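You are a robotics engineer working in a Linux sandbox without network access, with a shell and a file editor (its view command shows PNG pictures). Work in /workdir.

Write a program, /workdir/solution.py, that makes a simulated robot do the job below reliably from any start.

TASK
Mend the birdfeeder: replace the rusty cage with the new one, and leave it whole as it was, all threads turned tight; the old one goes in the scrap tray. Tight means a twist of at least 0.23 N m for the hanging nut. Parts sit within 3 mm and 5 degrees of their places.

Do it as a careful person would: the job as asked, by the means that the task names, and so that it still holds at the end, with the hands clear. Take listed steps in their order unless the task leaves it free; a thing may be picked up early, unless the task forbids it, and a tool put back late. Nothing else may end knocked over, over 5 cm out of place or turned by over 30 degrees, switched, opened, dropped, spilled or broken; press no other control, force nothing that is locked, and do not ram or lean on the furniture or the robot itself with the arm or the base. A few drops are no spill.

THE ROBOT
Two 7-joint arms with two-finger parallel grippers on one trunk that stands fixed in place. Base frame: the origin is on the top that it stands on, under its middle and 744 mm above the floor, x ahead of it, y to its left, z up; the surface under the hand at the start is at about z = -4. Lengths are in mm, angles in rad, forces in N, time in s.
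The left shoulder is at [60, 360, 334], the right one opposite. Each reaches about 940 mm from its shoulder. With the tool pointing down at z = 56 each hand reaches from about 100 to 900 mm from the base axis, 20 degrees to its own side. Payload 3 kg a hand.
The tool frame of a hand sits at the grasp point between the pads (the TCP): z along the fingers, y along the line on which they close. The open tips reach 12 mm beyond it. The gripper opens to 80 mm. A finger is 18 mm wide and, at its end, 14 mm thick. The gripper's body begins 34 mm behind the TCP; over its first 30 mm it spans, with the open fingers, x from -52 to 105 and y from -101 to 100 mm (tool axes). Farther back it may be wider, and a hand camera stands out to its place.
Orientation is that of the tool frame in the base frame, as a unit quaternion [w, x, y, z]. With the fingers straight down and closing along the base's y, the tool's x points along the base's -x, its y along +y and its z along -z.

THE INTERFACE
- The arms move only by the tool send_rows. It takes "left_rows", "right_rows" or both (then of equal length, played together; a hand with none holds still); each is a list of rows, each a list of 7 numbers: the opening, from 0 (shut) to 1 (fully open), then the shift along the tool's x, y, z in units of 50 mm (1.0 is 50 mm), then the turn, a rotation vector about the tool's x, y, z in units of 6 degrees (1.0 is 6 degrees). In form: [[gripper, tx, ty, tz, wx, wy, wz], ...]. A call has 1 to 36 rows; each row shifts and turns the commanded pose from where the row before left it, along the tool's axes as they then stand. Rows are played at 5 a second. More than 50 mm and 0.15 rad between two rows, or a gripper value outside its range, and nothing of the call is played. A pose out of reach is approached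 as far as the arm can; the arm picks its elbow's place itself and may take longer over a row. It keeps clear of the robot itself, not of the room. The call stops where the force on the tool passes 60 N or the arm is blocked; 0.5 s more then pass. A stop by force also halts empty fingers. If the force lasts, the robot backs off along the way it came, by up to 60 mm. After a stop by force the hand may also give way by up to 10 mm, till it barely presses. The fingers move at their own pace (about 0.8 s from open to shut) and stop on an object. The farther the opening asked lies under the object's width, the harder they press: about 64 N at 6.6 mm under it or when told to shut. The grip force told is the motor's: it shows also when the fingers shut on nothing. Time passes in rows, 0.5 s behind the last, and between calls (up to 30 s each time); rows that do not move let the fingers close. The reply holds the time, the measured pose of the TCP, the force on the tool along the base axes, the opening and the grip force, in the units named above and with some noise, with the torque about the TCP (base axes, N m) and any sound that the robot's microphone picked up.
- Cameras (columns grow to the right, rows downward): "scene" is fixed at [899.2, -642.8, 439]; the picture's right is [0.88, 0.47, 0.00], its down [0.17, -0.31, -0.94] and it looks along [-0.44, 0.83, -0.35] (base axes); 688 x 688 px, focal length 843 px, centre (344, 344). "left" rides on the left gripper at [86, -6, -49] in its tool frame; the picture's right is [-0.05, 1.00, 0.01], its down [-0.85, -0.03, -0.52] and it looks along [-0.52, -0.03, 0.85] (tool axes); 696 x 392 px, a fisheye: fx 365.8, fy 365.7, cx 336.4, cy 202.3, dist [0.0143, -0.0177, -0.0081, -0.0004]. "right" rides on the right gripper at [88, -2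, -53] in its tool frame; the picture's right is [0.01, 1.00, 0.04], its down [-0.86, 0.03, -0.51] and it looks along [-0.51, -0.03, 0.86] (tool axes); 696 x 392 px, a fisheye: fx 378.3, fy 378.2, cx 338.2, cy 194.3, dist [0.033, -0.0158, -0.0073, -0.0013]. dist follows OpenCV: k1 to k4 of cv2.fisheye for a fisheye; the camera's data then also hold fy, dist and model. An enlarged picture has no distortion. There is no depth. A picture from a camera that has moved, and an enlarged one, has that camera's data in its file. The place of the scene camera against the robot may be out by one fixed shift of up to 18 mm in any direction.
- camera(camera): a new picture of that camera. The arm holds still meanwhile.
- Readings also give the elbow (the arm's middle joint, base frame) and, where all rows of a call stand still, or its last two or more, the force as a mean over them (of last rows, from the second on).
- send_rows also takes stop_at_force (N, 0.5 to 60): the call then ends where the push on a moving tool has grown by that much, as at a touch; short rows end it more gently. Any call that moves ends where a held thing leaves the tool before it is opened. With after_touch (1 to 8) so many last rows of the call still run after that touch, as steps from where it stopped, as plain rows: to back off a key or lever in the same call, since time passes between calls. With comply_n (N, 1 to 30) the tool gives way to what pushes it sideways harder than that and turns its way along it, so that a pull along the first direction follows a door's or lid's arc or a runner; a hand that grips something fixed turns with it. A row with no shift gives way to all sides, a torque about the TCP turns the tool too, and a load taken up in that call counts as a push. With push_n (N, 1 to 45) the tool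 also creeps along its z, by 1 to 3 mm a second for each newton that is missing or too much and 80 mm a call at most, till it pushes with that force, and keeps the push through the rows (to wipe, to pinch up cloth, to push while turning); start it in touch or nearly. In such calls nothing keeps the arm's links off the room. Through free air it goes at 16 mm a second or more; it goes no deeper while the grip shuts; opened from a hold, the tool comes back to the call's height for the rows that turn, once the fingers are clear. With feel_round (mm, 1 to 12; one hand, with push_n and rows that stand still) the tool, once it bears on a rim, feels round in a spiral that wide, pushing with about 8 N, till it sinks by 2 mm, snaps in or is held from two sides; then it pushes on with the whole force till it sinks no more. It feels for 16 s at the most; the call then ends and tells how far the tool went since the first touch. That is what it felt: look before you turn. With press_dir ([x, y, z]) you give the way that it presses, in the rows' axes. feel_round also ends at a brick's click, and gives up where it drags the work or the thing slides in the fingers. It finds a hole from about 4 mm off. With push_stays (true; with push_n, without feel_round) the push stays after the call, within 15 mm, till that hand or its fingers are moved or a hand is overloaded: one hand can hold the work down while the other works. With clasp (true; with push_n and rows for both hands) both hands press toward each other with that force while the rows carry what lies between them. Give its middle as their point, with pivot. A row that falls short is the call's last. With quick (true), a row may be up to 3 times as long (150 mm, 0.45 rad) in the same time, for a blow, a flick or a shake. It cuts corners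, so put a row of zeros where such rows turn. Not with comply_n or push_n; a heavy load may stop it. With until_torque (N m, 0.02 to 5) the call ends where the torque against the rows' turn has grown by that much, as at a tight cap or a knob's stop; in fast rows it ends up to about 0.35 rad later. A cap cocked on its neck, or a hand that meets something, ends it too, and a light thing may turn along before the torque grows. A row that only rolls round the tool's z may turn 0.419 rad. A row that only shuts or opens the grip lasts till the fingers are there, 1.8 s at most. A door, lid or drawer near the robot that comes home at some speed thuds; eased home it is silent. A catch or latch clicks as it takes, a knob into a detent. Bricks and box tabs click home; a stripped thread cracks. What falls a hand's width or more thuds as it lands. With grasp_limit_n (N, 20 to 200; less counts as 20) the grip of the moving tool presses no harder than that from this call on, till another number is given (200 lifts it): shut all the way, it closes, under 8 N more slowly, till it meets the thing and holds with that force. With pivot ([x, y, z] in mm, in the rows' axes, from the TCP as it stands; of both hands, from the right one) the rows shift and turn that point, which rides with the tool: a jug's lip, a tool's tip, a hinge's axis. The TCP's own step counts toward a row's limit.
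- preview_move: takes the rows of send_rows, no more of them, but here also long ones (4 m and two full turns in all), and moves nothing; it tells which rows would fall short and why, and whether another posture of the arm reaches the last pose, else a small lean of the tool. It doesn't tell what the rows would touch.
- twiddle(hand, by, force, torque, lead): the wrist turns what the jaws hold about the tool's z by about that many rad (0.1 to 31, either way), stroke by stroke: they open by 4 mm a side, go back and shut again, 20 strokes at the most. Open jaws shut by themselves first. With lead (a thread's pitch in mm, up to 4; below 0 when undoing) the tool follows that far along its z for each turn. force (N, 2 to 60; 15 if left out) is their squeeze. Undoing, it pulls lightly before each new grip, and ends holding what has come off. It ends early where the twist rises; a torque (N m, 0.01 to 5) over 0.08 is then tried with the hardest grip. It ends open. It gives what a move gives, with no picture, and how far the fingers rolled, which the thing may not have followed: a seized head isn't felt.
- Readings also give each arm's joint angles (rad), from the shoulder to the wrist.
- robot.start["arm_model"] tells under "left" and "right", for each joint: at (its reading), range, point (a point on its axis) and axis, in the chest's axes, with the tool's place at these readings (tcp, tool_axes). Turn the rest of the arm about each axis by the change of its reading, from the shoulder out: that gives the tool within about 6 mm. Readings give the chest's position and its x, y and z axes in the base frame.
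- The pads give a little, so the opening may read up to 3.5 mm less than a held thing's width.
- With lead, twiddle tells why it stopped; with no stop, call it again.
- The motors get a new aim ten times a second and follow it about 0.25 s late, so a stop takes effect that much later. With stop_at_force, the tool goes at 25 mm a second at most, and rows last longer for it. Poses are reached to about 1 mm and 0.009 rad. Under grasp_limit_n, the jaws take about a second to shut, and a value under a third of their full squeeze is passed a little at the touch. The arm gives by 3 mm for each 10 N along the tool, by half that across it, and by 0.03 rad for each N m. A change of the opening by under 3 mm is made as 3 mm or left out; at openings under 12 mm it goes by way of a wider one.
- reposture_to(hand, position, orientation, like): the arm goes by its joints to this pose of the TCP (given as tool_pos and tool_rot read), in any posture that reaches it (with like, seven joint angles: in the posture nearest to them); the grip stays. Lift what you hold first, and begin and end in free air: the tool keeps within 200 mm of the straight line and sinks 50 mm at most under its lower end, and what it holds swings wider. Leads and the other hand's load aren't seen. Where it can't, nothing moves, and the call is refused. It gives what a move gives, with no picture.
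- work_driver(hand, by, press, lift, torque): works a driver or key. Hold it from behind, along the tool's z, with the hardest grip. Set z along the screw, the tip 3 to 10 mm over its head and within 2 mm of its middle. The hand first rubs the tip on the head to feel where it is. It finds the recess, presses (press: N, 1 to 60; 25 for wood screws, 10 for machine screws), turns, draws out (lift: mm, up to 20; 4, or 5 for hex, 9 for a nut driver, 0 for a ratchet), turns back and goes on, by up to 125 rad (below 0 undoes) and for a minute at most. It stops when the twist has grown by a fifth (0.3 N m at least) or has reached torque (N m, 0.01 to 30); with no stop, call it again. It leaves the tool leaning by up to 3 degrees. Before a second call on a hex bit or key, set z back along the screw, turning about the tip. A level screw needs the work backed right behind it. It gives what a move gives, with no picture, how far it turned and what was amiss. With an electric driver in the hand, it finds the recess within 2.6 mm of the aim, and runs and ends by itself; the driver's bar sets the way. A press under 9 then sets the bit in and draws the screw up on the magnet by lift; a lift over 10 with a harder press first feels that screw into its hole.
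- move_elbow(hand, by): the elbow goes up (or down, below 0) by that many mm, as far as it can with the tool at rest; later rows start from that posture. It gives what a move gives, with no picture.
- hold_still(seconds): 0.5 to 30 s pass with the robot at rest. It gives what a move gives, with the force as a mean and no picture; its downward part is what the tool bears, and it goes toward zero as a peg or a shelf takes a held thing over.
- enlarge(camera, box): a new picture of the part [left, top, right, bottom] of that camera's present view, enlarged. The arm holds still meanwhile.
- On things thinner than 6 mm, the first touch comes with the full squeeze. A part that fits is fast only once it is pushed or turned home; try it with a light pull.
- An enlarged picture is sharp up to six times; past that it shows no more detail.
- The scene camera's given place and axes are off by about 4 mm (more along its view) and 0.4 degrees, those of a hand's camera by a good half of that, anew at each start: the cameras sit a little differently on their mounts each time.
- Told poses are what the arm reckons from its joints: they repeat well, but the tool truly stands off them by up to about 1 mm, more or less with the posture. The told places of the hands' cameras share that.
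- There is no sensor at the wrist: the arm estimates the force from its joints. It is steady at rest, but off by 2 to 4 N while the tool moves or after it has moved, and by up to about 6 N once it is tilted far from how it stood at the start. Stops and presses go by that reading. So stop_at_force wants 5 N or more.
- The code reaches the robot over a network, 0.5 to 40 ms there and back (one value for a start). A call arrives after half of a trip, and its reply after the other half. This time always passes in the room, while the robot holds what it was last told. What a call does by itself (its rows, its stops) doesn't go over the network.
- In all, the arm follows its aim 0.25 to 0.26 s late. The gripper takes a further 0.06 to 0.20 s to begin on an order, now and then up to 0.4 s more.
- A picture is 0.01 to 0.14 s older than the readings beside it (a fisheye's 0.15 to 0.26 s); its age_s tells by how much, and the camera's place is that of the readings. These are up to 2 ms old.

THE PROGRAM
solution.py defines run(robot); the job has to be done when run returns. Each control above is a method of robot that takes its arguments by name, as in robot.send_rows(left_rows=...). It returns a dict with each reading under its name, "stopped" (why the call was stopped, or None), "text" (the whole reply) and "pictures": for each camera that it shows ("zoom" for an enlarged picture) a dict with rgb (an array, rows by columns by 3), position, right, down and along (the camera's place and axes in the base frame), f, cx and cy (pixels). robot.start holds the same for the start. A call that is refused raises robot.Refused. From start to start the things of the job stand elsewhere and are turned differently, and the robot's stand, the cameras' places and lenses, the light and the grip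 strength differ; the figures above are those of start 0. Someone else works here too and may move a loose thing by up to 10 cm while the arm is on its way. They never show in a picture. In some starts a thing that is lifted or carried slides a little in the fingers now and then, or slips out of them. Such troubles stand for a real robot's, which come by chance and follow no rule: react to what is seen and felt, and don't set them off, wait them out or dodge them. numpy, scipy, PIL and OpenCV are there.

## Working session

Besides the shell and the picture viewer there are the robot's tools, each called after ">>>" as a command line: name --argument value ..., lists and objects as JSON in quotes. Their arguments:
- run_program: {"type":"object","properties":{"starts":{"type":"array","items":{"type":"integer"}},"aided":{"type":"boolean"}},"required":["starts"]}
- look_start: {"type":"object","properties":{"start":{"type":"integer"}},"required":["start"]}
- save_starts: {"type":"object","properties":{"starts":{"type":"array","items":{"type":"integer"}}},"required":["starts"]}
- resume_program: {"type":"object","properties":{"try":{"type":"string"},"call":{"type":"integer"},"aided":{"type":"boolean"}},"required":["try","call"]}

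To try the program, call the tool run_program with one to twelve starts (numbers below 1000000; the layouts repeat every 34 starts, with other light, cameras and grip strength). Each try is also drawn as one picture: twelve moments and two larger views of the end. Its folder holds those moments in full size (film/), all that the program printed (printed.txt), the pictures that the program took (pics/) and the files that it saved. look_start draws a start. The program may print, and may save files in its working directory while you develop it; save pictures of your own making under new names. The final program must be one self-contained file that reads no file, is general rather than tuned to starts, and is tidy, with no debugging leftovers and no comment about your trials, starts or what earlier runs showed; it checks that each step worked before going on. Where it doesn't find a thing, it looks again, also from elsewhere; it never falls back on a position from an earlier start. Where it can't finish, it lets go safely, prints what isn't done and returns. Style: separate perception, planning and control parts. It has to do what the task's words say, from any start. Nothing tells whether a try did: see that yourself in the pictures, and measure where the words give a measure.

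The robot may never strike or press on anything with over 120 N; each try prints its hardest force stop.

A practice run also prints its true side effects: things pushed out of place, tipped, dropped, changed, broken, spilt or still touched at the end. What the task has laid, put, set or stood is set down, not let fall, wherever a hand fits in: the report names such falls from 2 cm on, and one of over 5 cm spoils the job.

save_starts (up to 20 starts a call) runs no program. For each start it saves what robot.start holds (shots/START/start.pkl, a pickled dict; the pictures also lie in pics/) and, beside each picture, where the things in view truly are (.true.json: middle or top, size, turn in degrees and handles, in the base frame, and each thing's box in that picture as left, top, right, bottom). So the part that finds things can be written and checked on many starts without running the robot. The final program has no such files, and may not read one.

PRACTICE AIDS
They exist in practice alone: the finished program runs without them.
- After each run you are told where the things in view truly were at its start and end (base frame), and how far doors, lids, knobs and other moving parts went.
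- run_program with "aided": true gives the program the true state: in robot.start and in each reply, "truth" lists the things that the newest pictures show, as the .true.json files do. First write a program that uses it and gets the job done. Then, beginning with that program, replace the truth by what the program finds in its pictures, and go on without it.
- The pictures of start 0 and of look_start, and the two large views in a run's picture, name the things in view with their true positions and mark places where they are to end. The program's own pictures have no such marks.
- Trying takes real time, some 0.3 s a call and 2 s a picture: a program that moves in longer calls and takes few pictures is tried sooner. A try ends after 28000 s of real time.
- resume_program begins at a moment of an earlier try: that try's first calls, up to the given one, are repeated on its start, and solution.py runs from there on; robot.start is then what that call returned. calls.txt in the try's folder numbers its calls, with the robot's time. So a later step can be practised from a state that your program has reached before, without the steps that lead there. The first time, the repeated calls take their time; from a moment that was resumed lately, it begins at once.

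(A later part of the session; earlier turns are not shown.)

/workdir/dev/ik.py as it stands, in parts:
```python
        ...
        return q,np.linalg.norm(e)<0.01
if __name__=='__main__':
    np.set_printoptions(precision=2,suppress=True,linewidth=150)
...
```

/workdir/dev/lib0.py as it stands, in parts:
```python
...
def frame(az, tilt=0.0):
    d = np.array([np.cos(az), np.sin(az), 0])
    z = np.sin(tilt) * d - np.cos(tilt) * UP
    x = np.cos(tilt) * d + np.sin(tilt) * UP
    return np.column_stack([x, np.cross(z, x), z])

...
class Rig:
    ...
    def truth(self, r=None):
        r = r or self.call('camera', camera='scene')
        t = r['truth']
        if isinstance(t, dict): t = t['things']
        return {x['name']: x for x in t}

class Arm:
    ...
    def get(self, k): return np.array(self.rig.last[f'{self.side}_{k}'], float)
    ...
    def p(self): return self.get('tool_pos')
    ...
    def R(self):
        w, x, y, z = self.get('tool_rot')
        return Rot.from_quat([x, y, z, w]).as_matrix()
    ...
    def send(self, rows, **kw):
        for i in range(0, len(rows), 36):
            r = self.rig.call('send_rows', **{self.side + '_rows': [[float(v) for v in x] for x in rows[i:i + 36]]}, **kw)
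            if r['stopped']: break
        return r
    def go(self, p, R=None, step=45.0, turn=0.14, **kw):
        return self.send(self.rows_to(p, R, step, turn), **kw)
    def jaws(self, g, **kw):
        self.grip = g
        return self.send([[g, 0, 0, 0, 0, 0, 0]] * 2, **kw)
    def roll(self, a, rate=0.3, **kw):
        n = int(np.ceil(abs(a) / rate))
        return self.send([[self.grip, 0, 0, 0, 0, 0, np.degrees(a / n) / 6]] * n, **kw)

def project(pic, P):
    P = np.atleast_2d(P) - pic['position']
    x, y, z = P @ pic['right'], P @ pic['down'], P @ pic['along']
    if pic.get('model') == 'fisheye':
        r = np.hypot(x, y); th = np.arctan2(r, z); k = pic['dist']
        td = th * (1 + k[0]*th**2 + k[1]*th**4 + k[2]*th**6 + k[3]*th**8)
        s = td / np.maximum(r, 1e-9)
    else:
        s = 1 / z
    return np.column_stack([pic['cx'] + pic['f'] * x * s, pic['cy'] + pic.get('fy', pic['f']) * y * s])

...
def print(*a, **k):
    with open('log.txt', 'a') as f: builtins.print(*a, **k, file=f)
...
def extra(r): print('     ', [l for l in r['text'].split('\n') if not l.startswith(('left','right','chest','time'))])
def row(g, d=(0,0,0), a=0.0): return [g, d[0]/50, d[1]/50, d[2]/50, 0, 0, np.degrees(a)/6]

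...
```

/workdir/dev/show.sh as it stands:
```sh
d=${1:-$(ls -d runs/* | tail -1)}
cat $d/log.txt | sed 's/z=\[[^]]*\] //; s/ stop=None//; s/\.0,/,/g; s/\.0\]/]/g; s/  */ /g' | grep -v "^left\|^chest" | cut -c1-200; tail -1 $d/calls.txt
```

```bash
cd /workdir; for d in $(ls -d runs/* | tail -8); do echo $d; sh dev/show.sh $d | sed 's/ T=\[[^]]*\]//; s/t=[0-9.]* //' | tail -n +5 | head -9; done
```

```text
runs/010_start0
shut p=[482.9 40.6 210.7] az=-142.6 F=[-0.6 0.8 1.5] w=4.3 gf=64.1
start base [483, 41, 95] 104.0 rel 113.0 [178, 225] 1.064
push p=[482.7 40.6 210.6] az=-142.6 F=[ 1.4 0.7 38. ] w=4.3 gf=64.2
[-0.12, -0.05, 0.09, 0.1, 0.03, -0.04, -0.09, -0.15, -0.09, -0.15]
 p=[483.7 40.8 210.4] az=-62.3 F=[-0.7 -1.5 37.6] w=4.7 gf=64.0
turned base [483, 41, 95] 104.0 rel -166.0 [178, 225] 1.064
[-0.17, -0.06, -0.01, -0.04, -0.06, -0.01, 0.03, -0.06, -0.03, 0.04]
 p=[482.7 40.8 209.8] az=-142.4 F=[ 0.3 0. 39.1] w=4.3 gf=63.7
turned base [483, 41, 95] 104.0 rel 113.0 [178, 225] 1.064
runs/010_start10
shut p=[555.1 18.3 194.9] az=-149.7 F=[ 0.6 -1. -1.3] w=4.5 gf=53.7
start base [555, 18, 88] 31.0 rel 0.0 [164, 208] 1.0
push p=[555.4 17.9 194.4] az=-149.7 F=[-1.4 -3.2 38.2] w=4.5 gf=54.1
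[-0.43, -0.5, -0.3, -0.04, -0.22, -0.2, -0.23, 0, -0.27, -0.15]
 p=[554.9 18.7 194.4] az=-69.8 F=[-2.4 -5.3 37.8] w=4.5 gf=54.0
turned base [555, 19, 88] 31.0 rel 80.0 [164, 208] 1.0
[-0.43, -0.26, -0.22, -0.23, -0.13, 0.06, -0.16, 0.02, 0.4, 0.16]
 p=[555.4 18.7 194. ] az=-149.0 F=[-2.1 -3.6 37.7] w=4.3 gf=54.3
turned base [555, 19, 88] 31.0 rel 1.0 [164, 208] 1.0
runs/010_start11
shut p=[551.8 -34.8 202.3] az=121.1 F=[-0.2 -3.2 1. ] w=4.6 gf=46.1
start base [552, -35, 94] 121.0 rel 0.0 [171, 216] 1.012
push p=[551.7 -34.8 202.2] az=121.1 F=[ 0.2 -3.1 38.6] w=4.4 gf=45.8
[-0.22, -0.23, -0.09, -0.17, -0.09, -0.14, -0.03, -0.15, -0.08, -0.11]
 p=[551.9 -34.7 202.3] az=-158.2 F=[ 0.4 0.3 37.9] w=4.4 gf=45.5
turned base [552, -35, 94] 121.0 rel 81.0 [171, 216] 1.012
[-0.07, -0.19, -0.01, -0.07, -0.05, -0.05, 0.17, 0.1, 0.19, 0.31]
 p=[551.7 -35. 202.1] az=122.0 F=[ 1.6 -3. 36.9] w=4.4 gf=45.9
turned base [552, -35, 94] 121.0 rel 2.0 [171, 216] 1.012
runs/010_start13
shut p=[541.7 26. 194.7] az=-122.5 F=[1.1 0.1 0.3] w=4.4 gf=36.3
start base [541, 26, 87] 58.0 rel 0.0 [163, 207] 1.0
push p=[541.6 25.8 192.9] az=-122.4 F=[-1.2 -2.4 38.3] w=4.4 gf=35.9
[-0.36, -0.28, -0.28, -0.23, 0.01, -0.11, -0.02, -0.19, -0.08, 0.05]
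 p=[541.7 25.7 192.7] az=-42.5 F=[ 2.2 1.2 36.9] w=4.4 gf=36.2
turned base [541, 26, 87] 58.0 rel 79.0 [163, 208] 1.0
[-0.01, -0.07, -0.1, -0.09, -0.12, 0.11, 0.04, 0.02, 0.17, 0.29]
 p=[541.6 25.8 192.7] az=-122.1 F=[ 0.3 0. 37. ] w=4.4 gf=36.5
turned base [541, 26, 87] 58.0 rel 1.0 [163, 207] 1.0
runs/010_start14
shut p=[481.4 105.7 179.1] az=-124.8 F=[ 0.2 0.4 -1.5] w=4.6 gf=42.7
start base [482, 106, 80] 54.0 rel 1.0 [149, 190] 0.912
push p=[481.5 105.8 178.8] az=-124.7 F=[-3.2 -3.4 38.1] w=4.6 gf=43.2
[-0.19, -0.19, -0.08, 0, -0.12, -0.03, 0.09, 0.03, 0.03, -0.06]
 p=[482.2 106.1 178.2] az=-44.5 F=[ 0.5 -1.2 40. ] w=4.4 gf=42.7
turned base [482, 106, 80] 54.0 rel 81.0 [149, 190] 0.912
[0.06, 0, 0.04, 0.05, 0.04, -0.02, -0.06, 0.1, 0.13, 0.17]
 p=[481.7 106.3 177.8] az=-124.2 F=[-1.9 -1.8 36.2] w=4.2 gf=42.7
turned base [482, 107, 80] 54.0 rel 2.0 [149, 189] 0.912
runs/010_start2
shut p=[492.2 91.2 183. ] az=-98.7 F=[1. 0.3 1.3] w=4.6 gf=52.8
start base [493, 90, 81] 81.0 rel 0.0 [153, 195] 0.947
push p=[492.2 91.2 182.8] az=-98.8 F=[ 0.2 -1.9 38.3] w=4.6 gf=52.6
[-0.14, -0.08, 0.05, 0.08, 0.08, 0.09, 0.02, -0.07, -0.01, -0.06]
 p=[492.1 91.2 182.5] az=-18.6 F=[-1.3 -3.1 38.2] w=4.4 gf=52.8
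turned base [493, 91, 81] 81.0 rel 81.0 [153, 195] 0.947
[-0.02, 0.12, 0.08, 0.07, 0.14, 0.04, 0.08, 0.15, 0.26, 0.23]
 p=[492.3 91.4 182.2] az=-98.6 F=[-1. -2. 38.] w=4.4 gf=53.4
turned base [493, 91, 81] 81.0 rel 1.0 [153, 195] 0.947
runs/010_start4
shut p=[572.3 47. 198.5] az=128.6 F=[-1.3 0.3 -0.1] w=4.6 gf=34.3
start base [572, 47, 89] 62.0 rel 66.0 [167, 212] 1.012
push p=[571.7 47. 196.2] az=128.6 F=[-0.3 0. 33.6] w=4.6 gf=34.6
[-0.02, -0.07, -0.04, -0.04, -0.05, 0.01, -0.07, -0.03, -0.24, -0.14]
 p=[572. 47.6 196.1] az=-151.4 F=[-1.9 -2.3 38.8] w=4.6 gf=34.2
turned base [572, 48, 89] 62.0 rel 147.0 [167, 212] 1.012
[0.04, 0, -0.03, 0.01, -0.06, -0.07, -0.07, 0.04, -0.1, -0.07]
 p=[572.1 47.4 195.8] az=128.4 F=[-2.2 -2.2 38.4] w=4.6 gf=34.1
turned base [572, 48, 89] 62.0 rel 66.0 [167, 211] 1.012
runs/010_start8
shut p=[504.2 52.4 204.6] az=-161.8 F=[ 0.1 2.8 -1.5] w=4.5 gf=47.1
start base [504, 52, 90] 72.0 rel -54.0 [172, 219] 1.064
push p=[504. 52.3 204.5] az=-161.8 F=[ 1. 3.4 37.4] w=4.5 gf=47.0
[0.04, 0.05, -0.06, 0.16, -0.04, 0.06, -0.03, -0.08, -0.06, 0]
 p=[504. 52.1 204.6] az=-81.6 F=[-0.7 0.5 38.5] w=4.3 gf=46.6
turned base [504, 52, 90] 72.0 rel 26.0 [172, 219] 1.064
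[0.07, -0.09, 0.13, 0.01, 0.04, 0.03, 0.13, 0.09, 0.2, 0.13]
 p=[503.9 52.1 204.4] az=-161.8 F=[ 0.9 3.3 36.9] w=4.3 gf=47.0
turned base [504, 52, 90] 72.0 rel -54.0 [172, 219] 1.064
```

```bash
cd /workdir; cat > dev/kv.py <<'EOF'
import sys, pickle, cv2, numpy as np
def load(f):
    d = pickle.load(open(f, 'rb')); p = d['pic']; p['rgb'] = cv2.imdecode(p['png'], 1)
    t = d.get('truth') or []
    d['T'] = {x['name']: x for x in (t['things'] if isinstance(t, dict) else t)}
    return d
def mont(ims, cols, size, out='dev/a.png', labels=None):
    r = []
    for k, im in enumerate(ims):
        s = size / max(im.shape[:2]); im = cv2.resize(np.ascontiguousarray(im), None, fx=s, fy=s, interpolation=cv2.INTER_AREA)
        if im.ndim == 2: im = np.dstack([im] * 3)
        if labels: cv2.putText(im, labels[k], (3, 12), 0, 0.4, (255, 0, 255), 1)
        r.append(im)
    h = max(i.shape[0] for i in r); W = np.zeros(((len(r) + cols - 1) // cols * h, cols * size, 3), np.uint8)
    for i, im in enumerate(r): W[i // cols * h:i // cols * h + im.shape[0], i % cols * size:i % cols * size + im.shape[1]] = im
    cv2.imwrite(out, W[..., ::-1])
if __name__ == '__main__':
    fs = sys.argv[3:]
    mont([load(f)['pic']['rgb'] for f in fs], int(sys.argv[1]), int(sys.argv[2]), labels=[f[5:-4] for f in fs])
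EOF
python3 dev/kv.py 3 600 runs/010_start{0,4,8,11,14,2}/k00[23]*.pkl
cat > dev/e8.py <<'EOF'

def run(robot):
    rig = Rig(robot); L, A = Arm(rig, 'left'), Arm(rig, 'right')
    rig.scene = robot.start['pictures']['scene']
    T = rig.truth(robot.start)
    N = T['hanging nut']; c = np.array(N['centre']); top = N['foot_top_z'][1]; s = T['feeder base']['size'][2] / 171
    L.go([540, 380, 400])
    az = np.radians((N['yaw'] - 230) % 180 + 230)
    A.go([c[0], c[1], top + 45]); A.roll(np.pi - az); A.go([c[0], c[1], top + 25], frame(az))
    A.jaws(0.55)
    A.go([c[0], c[1], N['foot_top_z'][0] + 18 * s + 13.5], step=15)
    A.jaws(0)
    out = c - [60, -360, 0]; out[2] = 0; out /= np.linalg.norm(out)
    d = A.R.T @ (-out * 0.13 * 45)
    A.send([row(0, d / 3)] * 3 + [row(0)] * 3, push_n=45)
    A.send([row(0, a=-0.14)] * 8, push_n=45)
    for k in range(6):
        ts = []
        for i in range(8):
            r = A.send([row(0, a=0.07)], push_n=45); ts.append(float(A.get('wrist_torque')[2]))
            if 'crack' in r['text'] or 'sound' in r['text'] or r['stopped']: extra(r)
        T = rig.truth(); print(ts, round(np.mean(ts), 2), 'base', T['feeder base']['yaw'], 'rel', (T['hanging nut']['yaw'] - T['feeder base']['yaw'] + 180) % 360 - 180, A.get('grip_width'))
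    A.send([row(0, -d / 3)] * 3 + [row(0)] * 5, push_n=1)
    A.jaws(0.55)
    A.go(A.p + [0,0,60])
EOF
cat dev/lib0.py dev/e8.py > solution.py
```

```text
(no output)
```

View /workdir/dev/a.png

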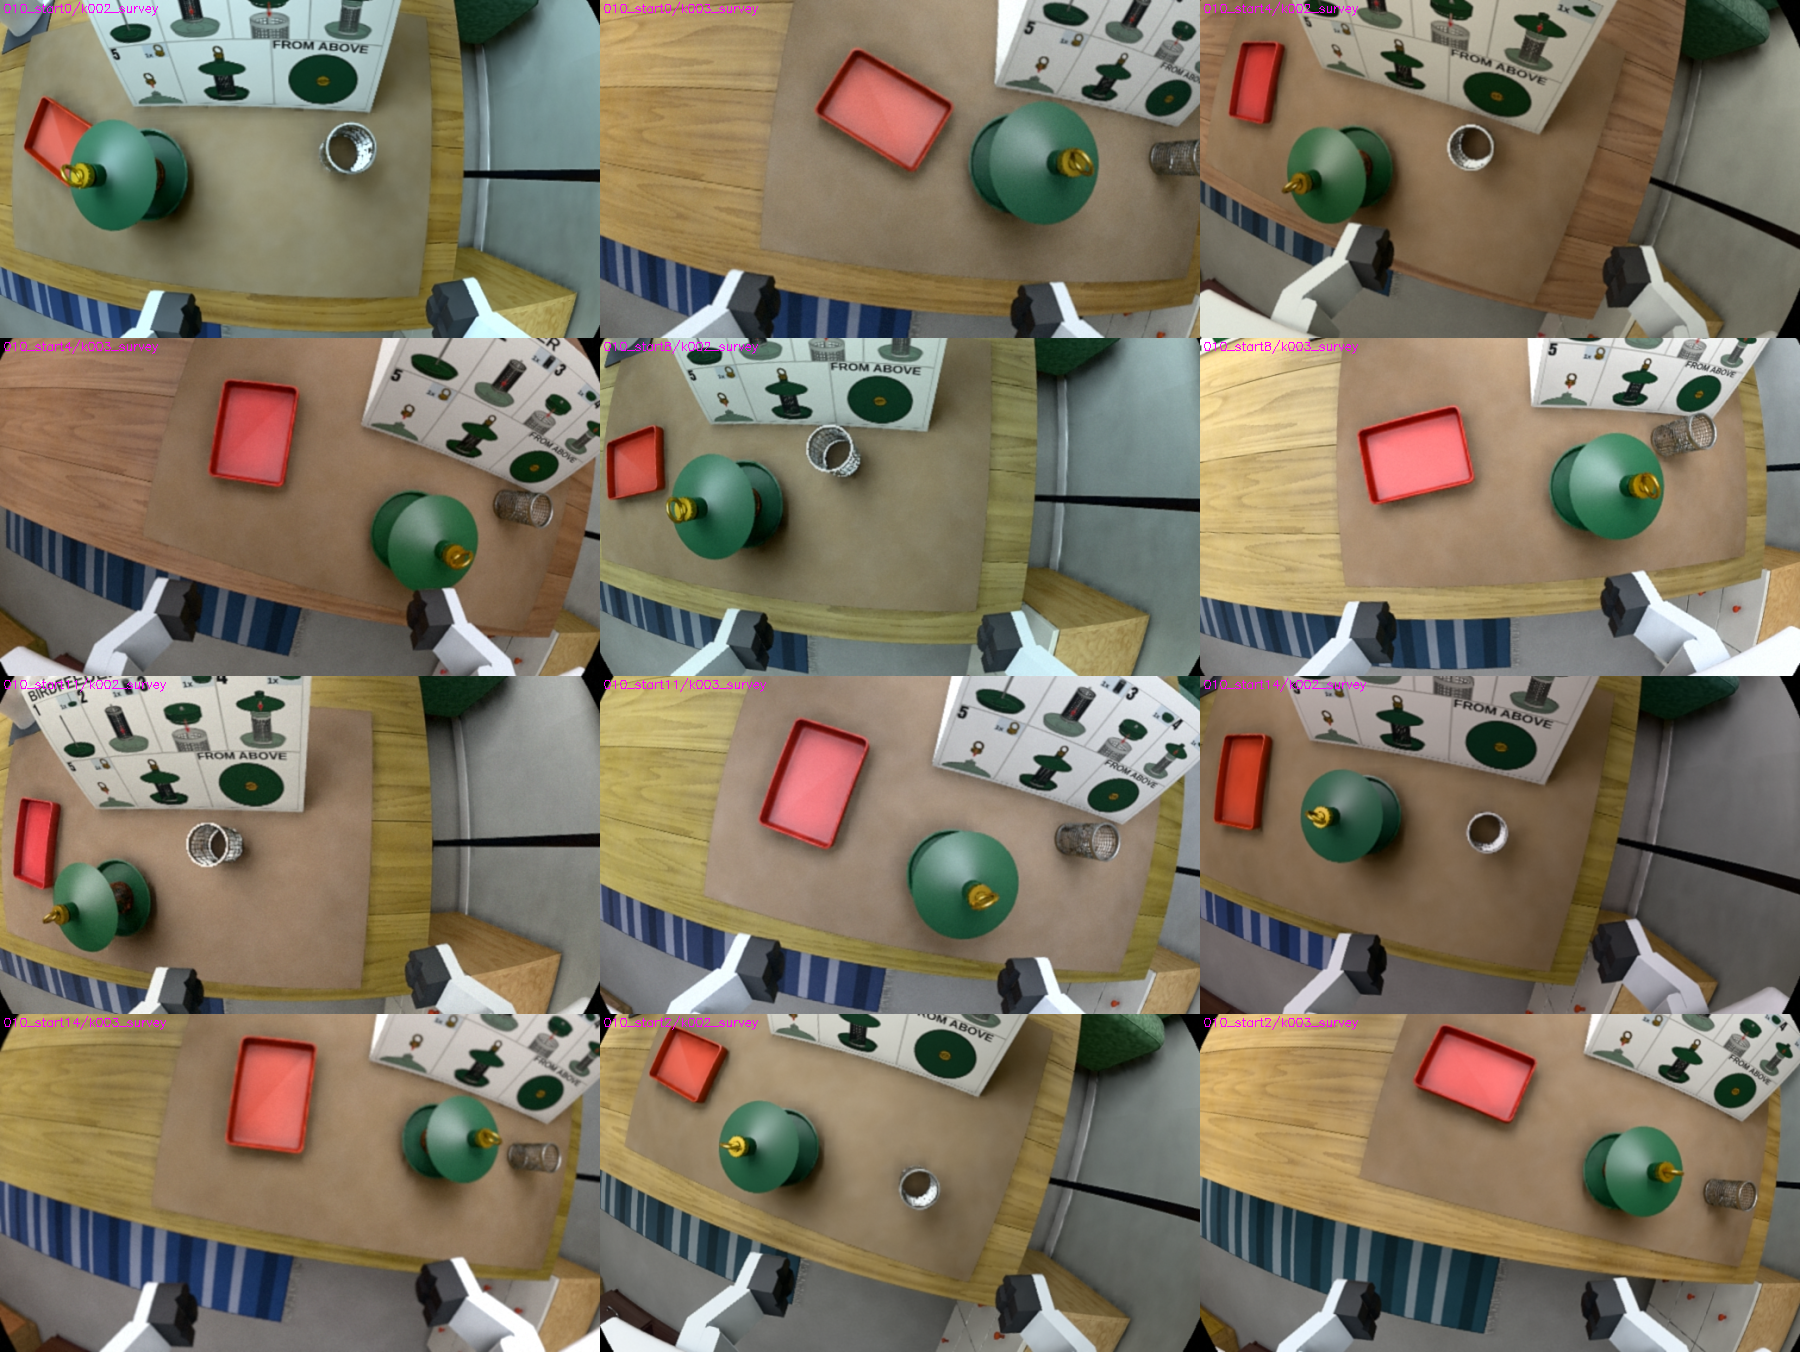

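>>> run_program --starts '[2,11,13,14]' --aided true

```text
start 2: the program ran to its end; ended at 56 s after 66 calls; force stops 0; side effects: none; picture: runs/011_start2/film.png
truly, at the start (base frame, mm): feeder base middle [492.0, 91.0, 81.0], turned 81.0 degrees; new cage middle [534.0, 319.0, 53.0], turned 136.0 degrees; green hood middle [492.0, 91.0, 131.0], turned 81.0 degrees; hanging nut middle [492.0, 91.0, 174.0], turned 81.0 degrees; rusty cage middle [492.0, 91.0, 58.0], turned 81.0 degrees; feeder scrap top [327.0, -153.0, 4.0], turned -113.0 degrees; bird feeder leaflet middle [247.0, 248.0, 123.0], turned 75.0 degrees; scrap tray middle [327.0, -153.0, 15.0], turned -113.0 degrees; cork project board middle [363.0, 100.0, -4.0], turned 75.0 degrees
truly, at the end (base frame, mm): feeder base middle [489.0, 81.0, 81.0], turned -47.0 degrees; new cage middle [534.0, 319.0, 53.0], turned 136.0 degrees; green hood middle [490.0, 81.0, 131.0], turned -47.0 degrees; hanging nut middle [489.0, 81.0, 174.0], turned -47.0 degrees; rusty cage middle [490.0, 81.0, 58.0], turned -47.0 degrees; feeder scrap top [327.0, -153.0, 4.0], turned -113.0 degrees; cork project board middle [362.0, 100.0, -4.0], turned 75.0 degrees; bird feeder leaflet middle [247.0, 248.0, 123.0], turned 75.0 degrees; scrap tray middle [327.0, -153.0, 15.0], turned -113.0 degrees

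start 11: the program ran to its end; ended at 53 s after 66 calls; force stops 0; side effects: none; picture: runs/011_start11/film.png
truly, at the start (base frame, mm): feeder base middle [552.0, -35.0, 94.0], turned 121.0 degrees; new cage middle [475.0, 178.0, 64.0], turned -18.0 degrees; green hood middle [552.0, -35.0, 148.0], turned 121.0 degrees; hanging nut middle [552.0, -35.0, 193.0], turned 121.0 degrees; rusty cage middle [552.0, -35.0, 69.0], turned 121.0 degrees; feeder scrap top [429.0, -264.0, 12.0], turned -15.0 degrees; bird feeder leaflet middle [319.0, 124.0, 131.0], turned 83.0 degrees; scrap tray middle [429.0, -264.0, 24.0], turned -15.0 degrees; cork project board middle [450.0, -12.0, 3.0], turned 83.0 degrees
truly, at the end (base frame, mm): feeder base middle [546.0, -43.0, 94.0], turned -17.0 degrees; new cage middle [475.0, 178.0, 64.0], turned -18.0 degrees; green hood middle [546.0, -43.0, 148.0], turned -23.0 degrees; hanging nut middle [546.0, -43.0, 193.0], turned -7.0 degrees; rusty cage middle [546.0, -43.0, 69.0], turned -23.0 degrees; feeder scrap top [429.0, -264.0, 12.0], turned -15.0 degrees; cork project board middle [450.0, -12.0, 3.0], turned 83.0 degrees; bird feeder leaflet middle [319.0, 124.0, 131.0], turned 83.0 degrees; scrap tray middle [429.0, -264.0, 24.0], turned -15.0 degrees

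start 13: the program ran to its end; ended at 55 s after 66 calls; force stops 0; side effects: none; picture: runs/011_start13/film.png
truly, at the start (base frame, mm): feeder base middle [542.0, 26.0, 87.0], turned 57.0 degrees; new cage middle [466.0, 313.0, 58.0], turned -156.0 degrees; green hood middle [542.0, 26.0, 141.0], turned 57.0 degrees; hanging nut middle [542.0, 26.0, 185.0], turned 57.0 degrees; rusty cage middle [542.0, 26.0, 63.0], turned 57.0 degrees; feeder scrap top [427.0, -234.0, 6.0], turned -94.0 degrees; scrap tray middle [427.0, -234.0, 18.0], turned -94.0 degrees; bird feeder leaflet middle [272.0, 160.0, 125.0], turned 91.0 degrees
truly, at the end (base frame, mm): feeder base middle [538.0, 16.0, 87.0], turned -71.0 degrees; new cage middle [466.0, 313.0, 58.0], turned -156.0 degrees; green hood middle [538.0, 16.0, 141.0], turned -71.0 degrees; hanging nut middle [538.0, 16.0, 185.0], turned -71.0 degrees; rusty cage middle [538.0, 16.0, 63.0], turned -71.0 degrees; feeder scrap top [427.0, -233.0, 6.0], turned -94.0 degrees; cork project board middle [423.0, 46.0, -2.0], turned 91.0 degrees; bird feeder leaflet middle [272.0, 160.0, 125.0], turned 91.0 degrees; scrap tray middle [427.0, -233.0, 18.0], turned -94.0 degrees

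start 14: the program ran to its end; ended at 54 s after 66 calls; force stops 0; side effects: none; picture: runs/011_start14/film.png
truly, at the start (base frame, mm): feeder base middle [482.0, 106.0, 80.0], turned 55.0 degrees; new cage middle [514.0, 299.0, 53.0], turned -3.0 degrees; green hood middle [482.0, 106.0, 129.0], turned 55.0 degrees; hanging nut middle [482.0, 106.0, 169.0], turned 55.0 degrees; rusty cage middle [482.0, 106.0, 58.0], turned 55.0 degrees; feeder scrap top [394.0, -162.0, 6.0], turned 169.0 degrees; bird feeder leaflet middle [305.0, 222.0, 131.0], turned 75.0 degrees; scrap tray middle [394.0, -162.0, 17.0], turned 169.0 degrees
truly, at the end (base frame, mm): feeder base middle [480.0, 96.0, 80.0], turned -72.0 degrees; new cage middle [514.0, 299.0, 53.0], turned -3.0 degrees; green hood middle [479.0, 96.0, 129.0], turned -71.0 degrees; hanging nut middle [480.0, 96.0, 169.0], turned -72.0 degrees; rusty cage middle [479.0, 96.0, 58.0], turned -71.0 degrees; feeder scrap top [394.0, -162.0, 6.0], turned 169.0 degrees; cork project board middle [423.0, 73.0, -2.0], turned 75.0 degrees; bird feeder leaflet middle [305.0, 222.0, 131.0], turned 75.0 degrees; scrap tray middle [394.0, -162.0, 17.0], turned 169.0 degrees
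```

```bash
cd /workdir; for d in $(ls -d runs/* | tail -4); do echo $d; sh dev/show.sh $d ; done
```

```text
runs/011_start11
[-0.1, 0.05, 0.25, 0, 0.1, 0.08, 0.17, 0.13] 0.08 base 121.0 rel 33.0 4.6
[0.12, 0.16, 0.16, 0.12, 0.09, 0.23, 0.06, 0.32] 0.16 base 121.0 rel 1.0 4.6
[0.7, 0.73, 0.81, 1.11, 1.05, 1.07, 1.32, 1.5] 1.04 base 111.0 rel 0.0 10.3
[1.28, 1.47, 1.38, 1.41, 1.3, 1.28, 1.42, 1.31] 1.36 base 80.0 rel 0.0 10.8
[1.25, 1.08, 1.35, 1.38, 1.32, 1.38, 1.14, 1.25] 1.27 base 48.0 rel 0.0 11.0
[1.33, 1.49, 1.3, 1.35, 1.37, 1.41, 1.34, 1.45] 1.38 base 17.0 rel 0.0 11.2
66 53.0 s send_rows
runs/011_start13
[0.01, -0.04, -0.05, -0.09, -0.03, -0.03, -0.05, -0.07] -0.04 base 57.0 rel 32.0 4.4
[-0.1, 0.19, 0.17, 0.1, 0.21, 0.14, 0.47, 0.31] 0.19 base 57.0 rel 2.0 4.4
[0.72, 0.83, 0.9, 0.79, 0.77, 0.86, 0.9, 0.9] 0.83 base 39.0 rel 0.0 7.8
[0.88, 0.79, 0.77, 0.81, 0.87, 0.88, 0.89, 0.93] 0.85 base 8.0 rel 0.0 8.2
[0.85, 0.77, 0.81, 0.79, 0.62, 1.01, 0.81, 0.88] 0.82 base -24.0 rel 0.0 8.5
[0.8, 0.74, 0.88, 0.88, 0.89, 0.81, 0.98, 0.81] 0.85 base -55.0 rel 0.0 8.8
66 55.3 s send_rows
runs/011_start14
[-0.05, -0.06, 0, -0.01, 0.11, -0.01, -0.05, 0.03] -0.0 base 55.0 rel 33.0 4.2
[0, -0.01, 0.04, 0.07, 0.14, 0.08, 0.19, 0.12] 0.08 base 54.0 rel 2.0 4.2
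[0.74, 0.89, 1.1, 1.12, 1.04, 0.94, 1.02, 0.96] 0.98 base 34.0 rel 0.0 6.4
[0.98, 0.99, 1.01, 0.92, 0.97, 0.93, 1.04, 0.96] 0.98 base 3.0 rel 0.0 6.6
[1.01, 0.98, 0.85, 0.96, 1.03, 0.92, 0.92, 0.84] 0.94 base -29.0 rel 0.0 6.8
[0.97, 0.93, 1.01, 1.09, 0.84, 1, 0.92, 1.04] 0.98 base -60.0 rel 0.0 7.0
66 53.8 s send_rows
runs/011_start2
[-0.02, -0.02, 0, 0.05, 0.14, 0.08, 0.09, 0.09] 0.05 base 81.0 rel 32.0 4.6
[0.08, 0.06, 0.13, 0.19, 0.11, 0.15, 0.27, 0.3] 0.16 base 81.0 rel 1.0 4.4
[0.86, 0.86, 0.95, 0.83, 0.79, 0.74, 0.78, 0.64] 0.81 base 52.0 rel 0.0 4.4
[0.69, 0.72, 0.76, 0.75, 0.76, 0.77, 0.75, 0.72] 0.74 base 20.0 rel -1.0 4.4
[0.76, 0.72, 0.71, 0.8, 0.83, 0.8, 0.74, 0.84] 0.78 base -13.0 rel 0.0 4.4
[0.8, 0.74, 0.76, 0.72, 0.82, 0.93, 0.96, 0.81] 0.82 base -44.0 rel -1.0 4.4
66 55.5 s send_rows
```

```bash
cd /workdir; mkdir -p src; cat > src/a_model.py <<'EOF'
"""Mends the birdfeeder: nut, hood and collar come off, the rusty cage goes to the scrap
tray, the new cage goes on, and the feeder is put together again and turned tight.

Parts of the file: geometry and models, perception, planning, control, the job.
Lengths are in mm, angles in rad, forces in N, torques in N m.
"""
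from dataclasses import dataclass, replace

import cv2
import numpy as np
from scipy import ndimage
from scipy.spatial.transform import Rotation

# ======================================================================================
# Geometry and models
# ======================================================================================

UP = np.array([0.0, 0.0, 1.0])


class Trouble(Exception):
    """A step did not work."""


class Dropped(Trouble):
    """The held part has left the fingers."""


def unit(v):
    return v / np.maximum(np.linalg.norm(v, axis=-1, keepdims=True), 1e-9)


def rotation(vector):
    return Rotation.from_rotvec(vector).as_matrix()


def rotation_vector(matrix):
    return Rotation.from_matrix(matrix).as_rotvec()


def swing(a, b):
    """The least rotation that takes direction a to direction b."""
    normal = np.cross(a, b)
    return rotation(unit(normal) * np.arctan2(np.linalg.norm(normal), a @ b))


def heading(angle):
    return np.array([np.cos(angle), np.sin(angle), 0.0])


def at_height(point, z):
    return np.array([point[0], point[1], z], float)


def apart(a, b):
    """Level distance of two points."""
    return float(np.hypot(a[0] - b[0], a[1] - b[1]))


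@dataclass
class Pose:
    """Place and axes of a tool or of a part (the middle of its foot; z is its axis)."""
    p: np.ndarray
    R: np.ndarray

    def __matmul__(self, other):
        return Pose(self.p + self.R @ other.p, self.R @ other.R)

    def inverse(self):
        return Pose(-self.R.T @ self.p, self.R.T)

    def moved(self, shift):
        return Pose(self.p + shift, self.R)

    def along(self, distance):
        return self.p + distance * self.R[:, 2]

    @property
    def lean(self):
        return float(np.arccos(np.clip(self.R[2, 2], -1, 1)))

    @property
    def yaw(self):
        return float(np.arctan2(self.R[1, 0], self.R[0, 0]))


def upright(point, yaw=0.0):
    return Pose(np.array(point, float), rotation(UP * yaw))


@dataclass(frozen=True)
class Shape:
    """A round part at nominal size, as (radius, height) pairs about its axis.

    All parts of a feeder share one scale, which is measured.
    """
    name: str
    colour: str
    section: tuple       # outline of the solid's half section
    rims: tuple          # circles that show as edges
    walls: tuple         # (radius, from, to): cylinders whose sides show
    seat: float = 0.0    # height of its foot in the whole feeder
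    waist: float = 0.0   # width where it is gripped
    hold: float = 0.0    # height of the pads' middle when it is carried
    ring: tuple = None   # (radius, height, wire radius) of an eye in its x-z plane

    @property
    def radius(self):
        return max(r for r, _ in self.section)

    @property
    def height(self):
        return sum(self.ring) if self.ring else max(z for _, z in self.section)


BASE = Shape("feeder base", "green",
             section=((0, 0), (62, 0), (70, 22), (67, 22), (60, 5), (23.5, 5), (23.5, 11),
                      (3, 23), (3, 169.5), (2, 171), (0, 171)),
             rims=((70, 22), (67, 22), (60, 5)), walls=())
ROD = replace(BASE, name="rod", colour=None, rims=((2, 171),), walls=((3, 163, 169),))
NEW_CAGE = Shape("new cage", "steel",
                 section=((25.2, 0), (27.4, 0), (27.4, 100.5), (28.3, 100.5), (28.3, 111.5),
                          (25.2, 111.5)),
                 rims=((28.3, 111), (25.2, 111), (25.2, 100.5), (28.3, 100.5), (25.2, 9),
                       (27.4, 9), (25.2, 0), (27.4, 0)),
                 walls=((27.4, 0, 100),), seat=5.0, waist=56.5, hold=104.0)
OLD_CAGE = replace(NEW_CAGE, name="rusty cage", colour="rust")
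COLLAR = Shape("collar", "green",
               section=((4, 0), (22, 0), (24.5, 3), (24.5, 8), (28.7, 8), (28.7, 22.3), (4, 22.3)),
               rims=((28.7, 22), (4.5, 22.3), (28.7, 8), (22, 0)), walls=((28.7, 8, 22),),
               seat=108.5, waist=57.2, hold=22.3)
HOOD = Shape("hood", "green",
             section=((5, 14.5), (35, 14.5), (68, 0), (68, 2), (13, 25), (13, 44.7), (5, 44.7)),
             rims=((68, 2), (13, 44.5), (5, 44.7), (13, 25)), walls=((13, 26, 44),),
             seat=116.5, waist=25.8, hold=39.0)
NUT = Shape("hanging nut", "brass",
            section=((0, 0), (8, 0), (8, 4), (13, 4), (13, 15), (7.5, 15), (7, 17), (0, 17)),
            rims=((13, 15), (13, 4)), walls=((13, 4, 15),), ring=(12.3, 29.7, 2.4),
            seat=161.2, waist=25.8, hold=13.0)
NUT_SHOULDER = 17.0      # height of the face that the ring stands on
THREAD_LENGTH = 7.0      # rise of the nut from tight to off
THREAD_PITCH = 1.0
PAD_MIDDLE = 3.0         # how far the pads' middle lies beyond the TCP
FINGER_TIP = 12.0

EOF
cat > src/b_fit.py <<'EOF'

# ======================================================================================
# Perception: pictures in, poses out
# ======================================================================================

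def ramp(x, low, high):
    return np.clip((x - low) / (high - low), 0, 1).astype(np.float32)


def sample(image, pixels):
    """Bilinear values of an image at pixels (..., 2); zero outside it."""
    flat = pixels.reshape(-1, 2).astype(np.float32)
    count = len(flat)
    padded = np.pad(flat, ((0, 1024 - count % 1024), (0, 0))).reshape(-1, 1024, 2)
    values = cv2.remap(image, padded, None, cv2.INTER_LINEAR)
    return values.reshape(-1, *image.shape[2:])[:count].reshape(pixels.shape[:-1] + image.shape[2:])


class Lens:
    """A camera's place and optics."""

    def __init__(self, data, pose=None):
        self.data = data
        self.pose = pose or Pose(np.array(data["position"], float),
                                 np.column_stack([data["right"], data["down"], data["along"]]))
        self.size = np.array(data["rgb"].shape[1::-1])

    def project(self, points):
        local = (points - self.pose.p) @ self.pose.R
        if self.data.get("model") == "fisheye":
            off_axis = np.maximum(np.hypot(local[..., 0], local[..., 1]), 1e-9)
            angle = np.minimum(np.arctan2(off_axis, local[..., 2]), 1.3)
            gain = angle * np.polyval([*self.data["dist"][::-1], 1], angle ** 2) / off_axis
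        else:
            gain = 1 / np.maximum(local[..., 2], 1.0)
        focal = [self.data["f"], self.data.get("fy", self.data["f"])]
        return local[..., :2] * gain[..., None] * focal + [self.data["cx"] - 0.5, self.data["cy"] - 0.5]

    def shows(self, pixels, border=3):
        return np.all((pixels >= border) & (pixels < self.size - 1 - border), axis=-1)

    def pixels_per_mm(self, point):
        return self.data["f"] / np.linalg.norm(point - self.pose.p)


class View(Lens):
    """A picture with its edge and colour maps. `hand` is (tool pose, opening) for a hand camera."""

    def __init__(self, data, shift=0.0, hand=None):
        super().__init__(data)
        self.pose = self.pose.moved(shift)
        self.hand = hand
        rgb = cv2.GaussianBlur(data["rgb"].astype(np.float32), (0, 0), 0.8 if "dist" in data else 1.3)
        self.tone = np.log(rgb + 25)
        self.rgb = rgb
        self._maps = {}

    def hidden_by_fingers(self, points):
        if self.hand is None:
            return np.zeros(points.shape[:-1], bool)
        tool, opening = self.hand
        eye = (self.pose.p - tool.p) @ tool.R
        way = (points - self.pose.p) @ tool.R + 1e-9
        hidden = False
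        for side in (-1, 1):
            box = np.array([[-12, side * (opening / 2 - 1), -45], [12, side * (opening / 2 + 28), 14]])
            a, b = (box[0] - eye) / way, (box[1] - eye) / way
            enter, leave = np.minimum(a, b).max(-1), np.maximum(a, b).min(-1)
            hidden = hidden | ((enter < leave) & (enter < 1) & (leave > 0))
        return hidden

    def edges(self, level):
        """Edges as doubled-angle vectors of length up to one, at 1 / 2**level of the size."""
        if "edges" not in self._maps:
            gx = cv2.Sobel(self.tone, cv2.CV_32F, 1, 0) / 8
            gy = cv2.Sobel(self.tone, cv2.CV_32F, 0, 1) / 8
            field = np.dstack([(gx * gx - gy * gy).sum(2), 2 * (gx * gy).sum(2)])
            power = np.linalg.norm(field, axis=2)
            floor = 6 * np.median(power) + 0.008 ** 2
            self._maps["edges"] = field / (cv2.dilate(power, np.ones((5, 5))) + floor)[..., None]
        if level not in self._maps:
            field = self._maps["edges"]
            for _ in range(level):
                field = 2 * cv2.pyrDown(field)
            field = cv2.GaussianBlur(field, (0, 0), 0.9)
            length = np.linalg.norm(field, axis=2, keepdims=True) + 1e-6
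            self._maps[level] = field * np.tanh(1.3 * length) / length
        return self._maps[level]

    def colour(self, name):
        """How much each pixel looks like that material, from 0 to 1."""
        if name not in self._maps:
            red, green, blue = np.moveaxis(self.tone, 2, 0)
            warm, yellow = red - green, green - blue
            if name == "green":
                value = ramp(-warm, 0.08, 0.2)
            elif name == "brass":
                value = ramp(yellow, 0.55, 0.85) * ramp(warm, -0.1, 0.0)
            elif name == "red":
                value = ramp(warm - yellow, 0.2, 0.35) * ramp(warm, 0.3, 0.42)
            elif name == "rust":
                value = ramp(warm, 0.2, 0.35) * ramp(yellow, 0.1, 0.25)
            else:
                grey = self.tone.mean(2)
                detail = np.abs(grey - cv2.GaussianBlur(grey, (0, 0), 2))
                value = ramp(cv2.GaussianBlur(detail, (0, 0), 3), 0.015, 0.04)
                value *= ramp(warm, -0.25, -0.15) * ramp(-warm, -0.4, -0.3)
            self._maps[name] = value
        return self._maps[name]


def unhidden(shape, points, eye):
    """Which points on a part are not covered by the part itself, seen from the eye."""
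    steps = np.geomspace(0.7, 1.5 * max(shape.height, 2 * shape.radius), 70)
    rays = points[:, None] + steps[:, None] * unit(eye - points)[:, None]
    solid = np.zeros((int(shape.height * 5) + 3, int(shape.radius * 5) + 3), np.uint8)
    cv2.fillPoly(solid, [np.int32(np.array(shape.section) * 5)], 1)
    solid = cv2.erode(solid, np.ones((3, 3)))
    covered = sample(solid, 5 * np.dstack([np.hypot(rays[..., 0], rays[..., 1]), rays[..., 2]])) > 0
    if shape.ring:
        radius, height, wire = shape.ring
        gap = np.hypot(np.hypot(rays[..., 0], rays[..., 2] - height) - radius, rays[..., 1])
        covered |= gap < wire - 0.2
    return ~covered.any(1)


def outline(shape, pose, scale, view):
    """Points and tangents, in the part's own nominal frame, of the edges that a view shows."""
    eye = (view.pose.p - pose.p) @ pose.R / scale
    points, tangents = [], []
    for radius, height in shape.rims:
        angle = np.linspace(0, 2 * np.pi, int(9 * np.sqrt(radius)) + 8, endpoint=False)
        out = np.column_stack([np.cos(angle), np.sin(angle), 0 * angle])
        points.append(radius * out + height * UP)
        tangents.append(np.cross(UP, out))
    for radius, low, high in shape.walls:
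        if np.hypot(*eye[:2]) > 1.5 * radius:
            heights = np.linspace(low, high, int(2 * np.sqrt(high - low)) + 3)[1:-1, None]
            for side in (-1, 1):
                angle = np.arctan2(eye[1], eye[0]) + side * np.arccos(radius / np.hypot(*eye[:2]))
                points.append(radius * heading(angle) + heights * UP)
                tangents.append(np.tile(UP, (len(heights), 1)))
    if shape.ring:
        radius, height, wire = shape.ring
        angle = np.linspace(-1.0, np.pi + 1.0, 30)
        out = np.column_stack([np.cos(angle), 0 * angle, np.sin(angle)])
        middle, tangent = radius * out + height * UP, np.cross([0, 1, 0], out)
        for side in (-1, 1):
            points.append(middle + side * wire * unit(np.cross(tangent, eye - middle)))
            tangents.append(tangent)
    points, tangents = np.vstack(points), np.vstack(tangents)
    world = pose.p + scale * points @ pose.R.T
    keep = unhidden(shape, points, eye) & view.shows(view.project(world)) & ~view.hidden_by_fingers(world)
    return points[keep], tangents[keep]


def skin(shape):
    """Points spread over a part, a little inside its outline."""
    radius, height = np.array([pair for pair in shape.section if pair[0] > 0.3 * shape.radius]).T
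    angle = np.linspace(0, 2 * np.pi, 10, endpoint=False)[:, None] + np.arange(len(radius))
    return np.dstack([0.85 * radius * np.cos(angle), 0.85 * radius * np.sin(angle),
                      height + 0 * angle]).reshape(-1, 3)


def varied(shape, pose, scale, changes):
    """Places and axes after changes (..., 6): a shift, and a turn about the grip point."""
    axes = rotation(changes[..., 3:6]) @ pose.R
    return pose.along(scale * shape.hold) + changes[..., :3] - scale * shape.hold * axes[..., 2], axes


def match(view, shape, lines, places, axes, scale, blur):
    """How well each of many poses of a part matches a view's edges and colours."""
    points, tangents = lines
    if len(points) < 12:
        return np.zeros(len(places))
    turned = np.swapaxes(axes, -1, -2)
    world = places[:, None] + scale * points @ turned
    pixels = view.project(world)
    tx, ty = np.moveaxis(unit(view.project(world + 0.3 * tangents @ turned) - pixels), -1, 0)
    level = int(np.clip(np.round(np.log2(blur * view.pixels_per_mm(world.mean((0, 1))))), 0, 5))
    field = sample(view.edges(level), pixels / 2 ** level)
    score = (field[..., 0] * (ty * ty - tx * tx) - field[..., 1] * 2 * tx * ty).mean(1)
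    if shape.colour:
        inside = view.project(places[:, None] + scale * skin(shape) @ turned)
        score = score + 0.4 * sample(view.colour(shape.colour), inside).mean(1)
    return score


def search(views, shape, pose, scale, spread):
    """The best matching pose near a guess, by a swarm that narrows step by step.

    `spread` is a matrix (6 or 7, n) whose columns are the likely changes: shift, turn, scale.
    """
    random = np.random.default_rng(0)
    swarm = random.normal(size=(1500, spread.shape[1]))
    swarm[:300] *= 0.3
    reach, best = np.abs(spread[:3]).max(), pose
    for width in (0.35, 0.22, 0.14, 0.08, 0.05, 0.03):
        changes = swarm @ spread.T
        places, axes = varied(shape, pose, scale, changes)
        scores = sum(match(view, shape, outline(shape, best, scale, view), places, axes, scale,
                           max(0.6 * width * reach, 0.15)) for view in views)
        order = np.argsort(-scores)[:40]
        best = Pose(places[order[0]], axes[order[0]])
        jitter = random.normal(size=(12, *swarm[order].shape)) * np.linspace(0, width, 12)[:, None, None]
        swarm = (swarm[order] + jitter).reshape(-1, spread.shape[1])
    return best


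def nearest_edges(view, pixels, normals, reach):
    """Distance along each normal to the likeliest edge within reach, and that edge's weight."""
    offsets = np.arange(-np.ceil(reach) - 2, np.ceil(reach) + 3)
    line = pixels[:, None] + offsets[:, None] * normals[:, None]
    across = normals[:, None, ::-1] * [1, -1]
    profile = sum(sample(view.tone, np.clip(line + k * across, 0, view.size - 1)) for k in (-1.5, 0, 1.5)) / 3
    slope = np.linalg.norm(profile[:, 2:] - profile[:, :-2], axis=2) / 2
    before, here, after = slope[:, :-2], slope[:, 1:-1], slope[:, 2:]
    strength = here ** 2 / (here ** 2 + 0.012 ** 2) * ((here >= before) & (here > after))
    pick = np.argmax(strength * here ** 0.25 * np.exp(-(offsets[2:-2] / reach) ** 2), axis=1)
    before, here, after, strength = (a[np.arange(len(pick)), pick] for a in (before, here, after, strength))
    return offsets[2:-2][pick] + np.clip((after - before) / (4 * here - 2 * before - 2 * after + 1e-9), -1, 1), strength


@dataclass
class Fit:
    pose: Pose
    scale: float
    quality: float       # share of the expected edges that were found


def refine(views, shape, pose, scale, spread, scale_spread=0.0, reaches=(1.2, 0.8, 0.6, 0.4, 0.4)):
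    """Least-squares fit of a part's edges to the views, from a close guess."""
    spread = np.block([[spread, np.zeros((6, 1))], [np.zeros(spread.shape[1]), scale_spread]])
    state = np.zeros(spread.shape[1])
    probes = np.vstack([0 * state, 0.01 * np.eye(len(state))])
    quality = 0.0
    for reach in reaches:
        changes = (state + probes) @ spread.T
        places, axes = varied(shape, pose, scale, changes)
        scales = scale + changes[:, 6]
        normal_matrix, pull, found = np.eye(len(state)), -state, []
        for view in views:
            points, tangents = outline(shape, Pose(places[0], axes[0]), scales[0], view)
            if len(points) < 12:
                continue
            world = places[:, None] + scales[:, None, None] * points @ np.swapaxes(axes, 1, 2)
            pixels = view.project(world)
            normals = unit(view.project(world[0] + 0.3 * tangents @ axes[0].T) - pixels[0])[:, ::-1] * [1, -1]
            width = max(reach * view.pixels_per_mm(world[0].mean(0)), 1.5)
            miss, strength = nearest_edges(view, pixels[0], normals, 1.5 * width)
            weight = strength / (1 + (2 * miss / width) ** 2) / width ** 2
            slopes = ((pixels[1:] - pixels[0]) * normals).sum(2) / 0.01
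            normal_matrix = normal_matrix + (slopes * weight) @ slopes.T
            pull = pull + (slopes * weight) @ miss
            found.extend((strength > 0.4) & (np.abs(miss) < width))
        state = state + np.linalg.solve(normal_matrix, pull)
        quality = float(np.mean(found)) if found else 0.0
    change = spread @ state
    return Fit(Pose(*varied(shape, pose, scale, change)), scale + change[6], quality)


def likely(level=0.0, height=0.0, lean=0.0, yaw=0.0):
    """The spread of a part's pose along and about the base's axes."""
    return np.diag([level, level, height, lean, lean, yaw])

EOF
cat > dev/pv.py <<'EOF'
import sys, glob, json, time
sys.path.insert(0, 'dev')
from kv import *
from PIL import Image
for f in sorted(glob.glob('src/[a-z]_*.py')): exec(open(f).read())
np.set_printoptions(precision=2, suppress=True, linewidth=170)
TN = {'feeder base': BASE, 'new cage': NEW_CAGE, 'rusty cage': OLD_CAGE, 'green collar': COLLAR, 'green hood': HOOD, 'hanging nut': NUT}
def tool_of(d):
    c = d['cam']; w, x, y, z = d['read'][c + '_tool_rot']
    return Pose(np.array(d['read'][c + '_tool_pos']), Rotation.from_quat([x, y, z, w]).as_matrix())
def kview(f):
    d = load(f); c = d['cam']
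    v = View(d['pic'], d.get('shift', 0.0), None if c == 'scene' else (tool_of(d), d['read'][c + '_grip_width'])); v.T = d['T']; v.d = d
    return v
def pview(f):
    p = json.load(open(f[:-4] + '.json')); p['rgb'] = np.array(Image.open(f).convert('RGB')); return View(p)
def tpose(T, n): t = T[n]; return upright([*t['centre'][:2], t['foot_top_z'][0]], np.radians(t['yaw']))
def draw(v, items, im=None):
    im = v.data['rgb'].copy() if im is None else im
    for shape, pose, s in items:
        P, _ = outline(shape, pose, s, v)
        for u in v.project(pose.p + s * P @ pose.R.T): cv2.circle(im, (int(u[0] * 16), int(u[1] * 16)), 24, (255, 0, 255), -1, cv2.LINE_AA, 4)
    return im
EOF
cat > dev/t1.py <<'EOF'
exec(open('dev/pv.py').read())
ims=[]; s=1.025
def go(f, shape, p, yaw=0, s=s, others=()):
    v=pview(f); t=time.time()
    sp=likely(4,2 if v.data['f']<3000 else 5,0,0.2 if shape.ring else 0)
    g=search([v],shape,upright(p,yaw),s,sp); F=refine([v],shape,g,s,sp)
    print(f,shape.name,g.p,F.pose.p,round(F.quality,2),round(time.time()-t,2))
    ims.append(draw(v,[(shape,F.pose,s)]+[(o,F.pose.moved(UP*s*(o.seat-shape.seat)),s) for o in others]))
go('runs/002_start0/pics/001_zoom.png',NUT,[483,41,178],np.radians(-143),1.064,[HOOD])
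go('runs/002_start0/pics/013_zoom.png',NEW_CAGE,[463,349,4],0,1.064)
go('runs/005_start1/pics/126_zoom.png',BASE,[540,56,8])
go('runs/004_start1/pics/064_zoom.png',HOOD,[539,57,208])
go('runs/004_start1/pics/072_zoom.png',COLLAR,[540,56,119],others=[ROD,NEW_CAGE])
go('runs/004_start1/pics/049_zoom.png',NUT,[540,56,204],np.radians(135))
mont(ims,3,640)
EOF
python3 dev/t1.py
```

```text
runs/002_start0/pics/001_zoom.png hanging nut [488.31  46.82 173.68] [487.47  48.17 173.01] 0.72 0.16
runs/002_start0/pics/013_zoom.png new cage [473.2  341.73   5.17] [474.89 337.64   6.64] 0.8 0.21
runs/005_start1/pics/126_zoom.png feeder base [532.11  50.86   3.6 ] [528.68  46.69   0.03] 0.79 0.18
runs/004_start1/pics/064_zoom.png hood [533.33  57.23 206.22] [533.05  56.68 205.99] 0.56 0.16
runs/004_start1/pics/072_zoom.png collar [532.08  52.62 116.74] [531.25  51.32 115.91] 0.76 0.15
runs/004_start1/pics/049_zoom.png hanging nut [540.11  56.58 205.53] [539.88  56.73 205.64] 0.99 0.1
```

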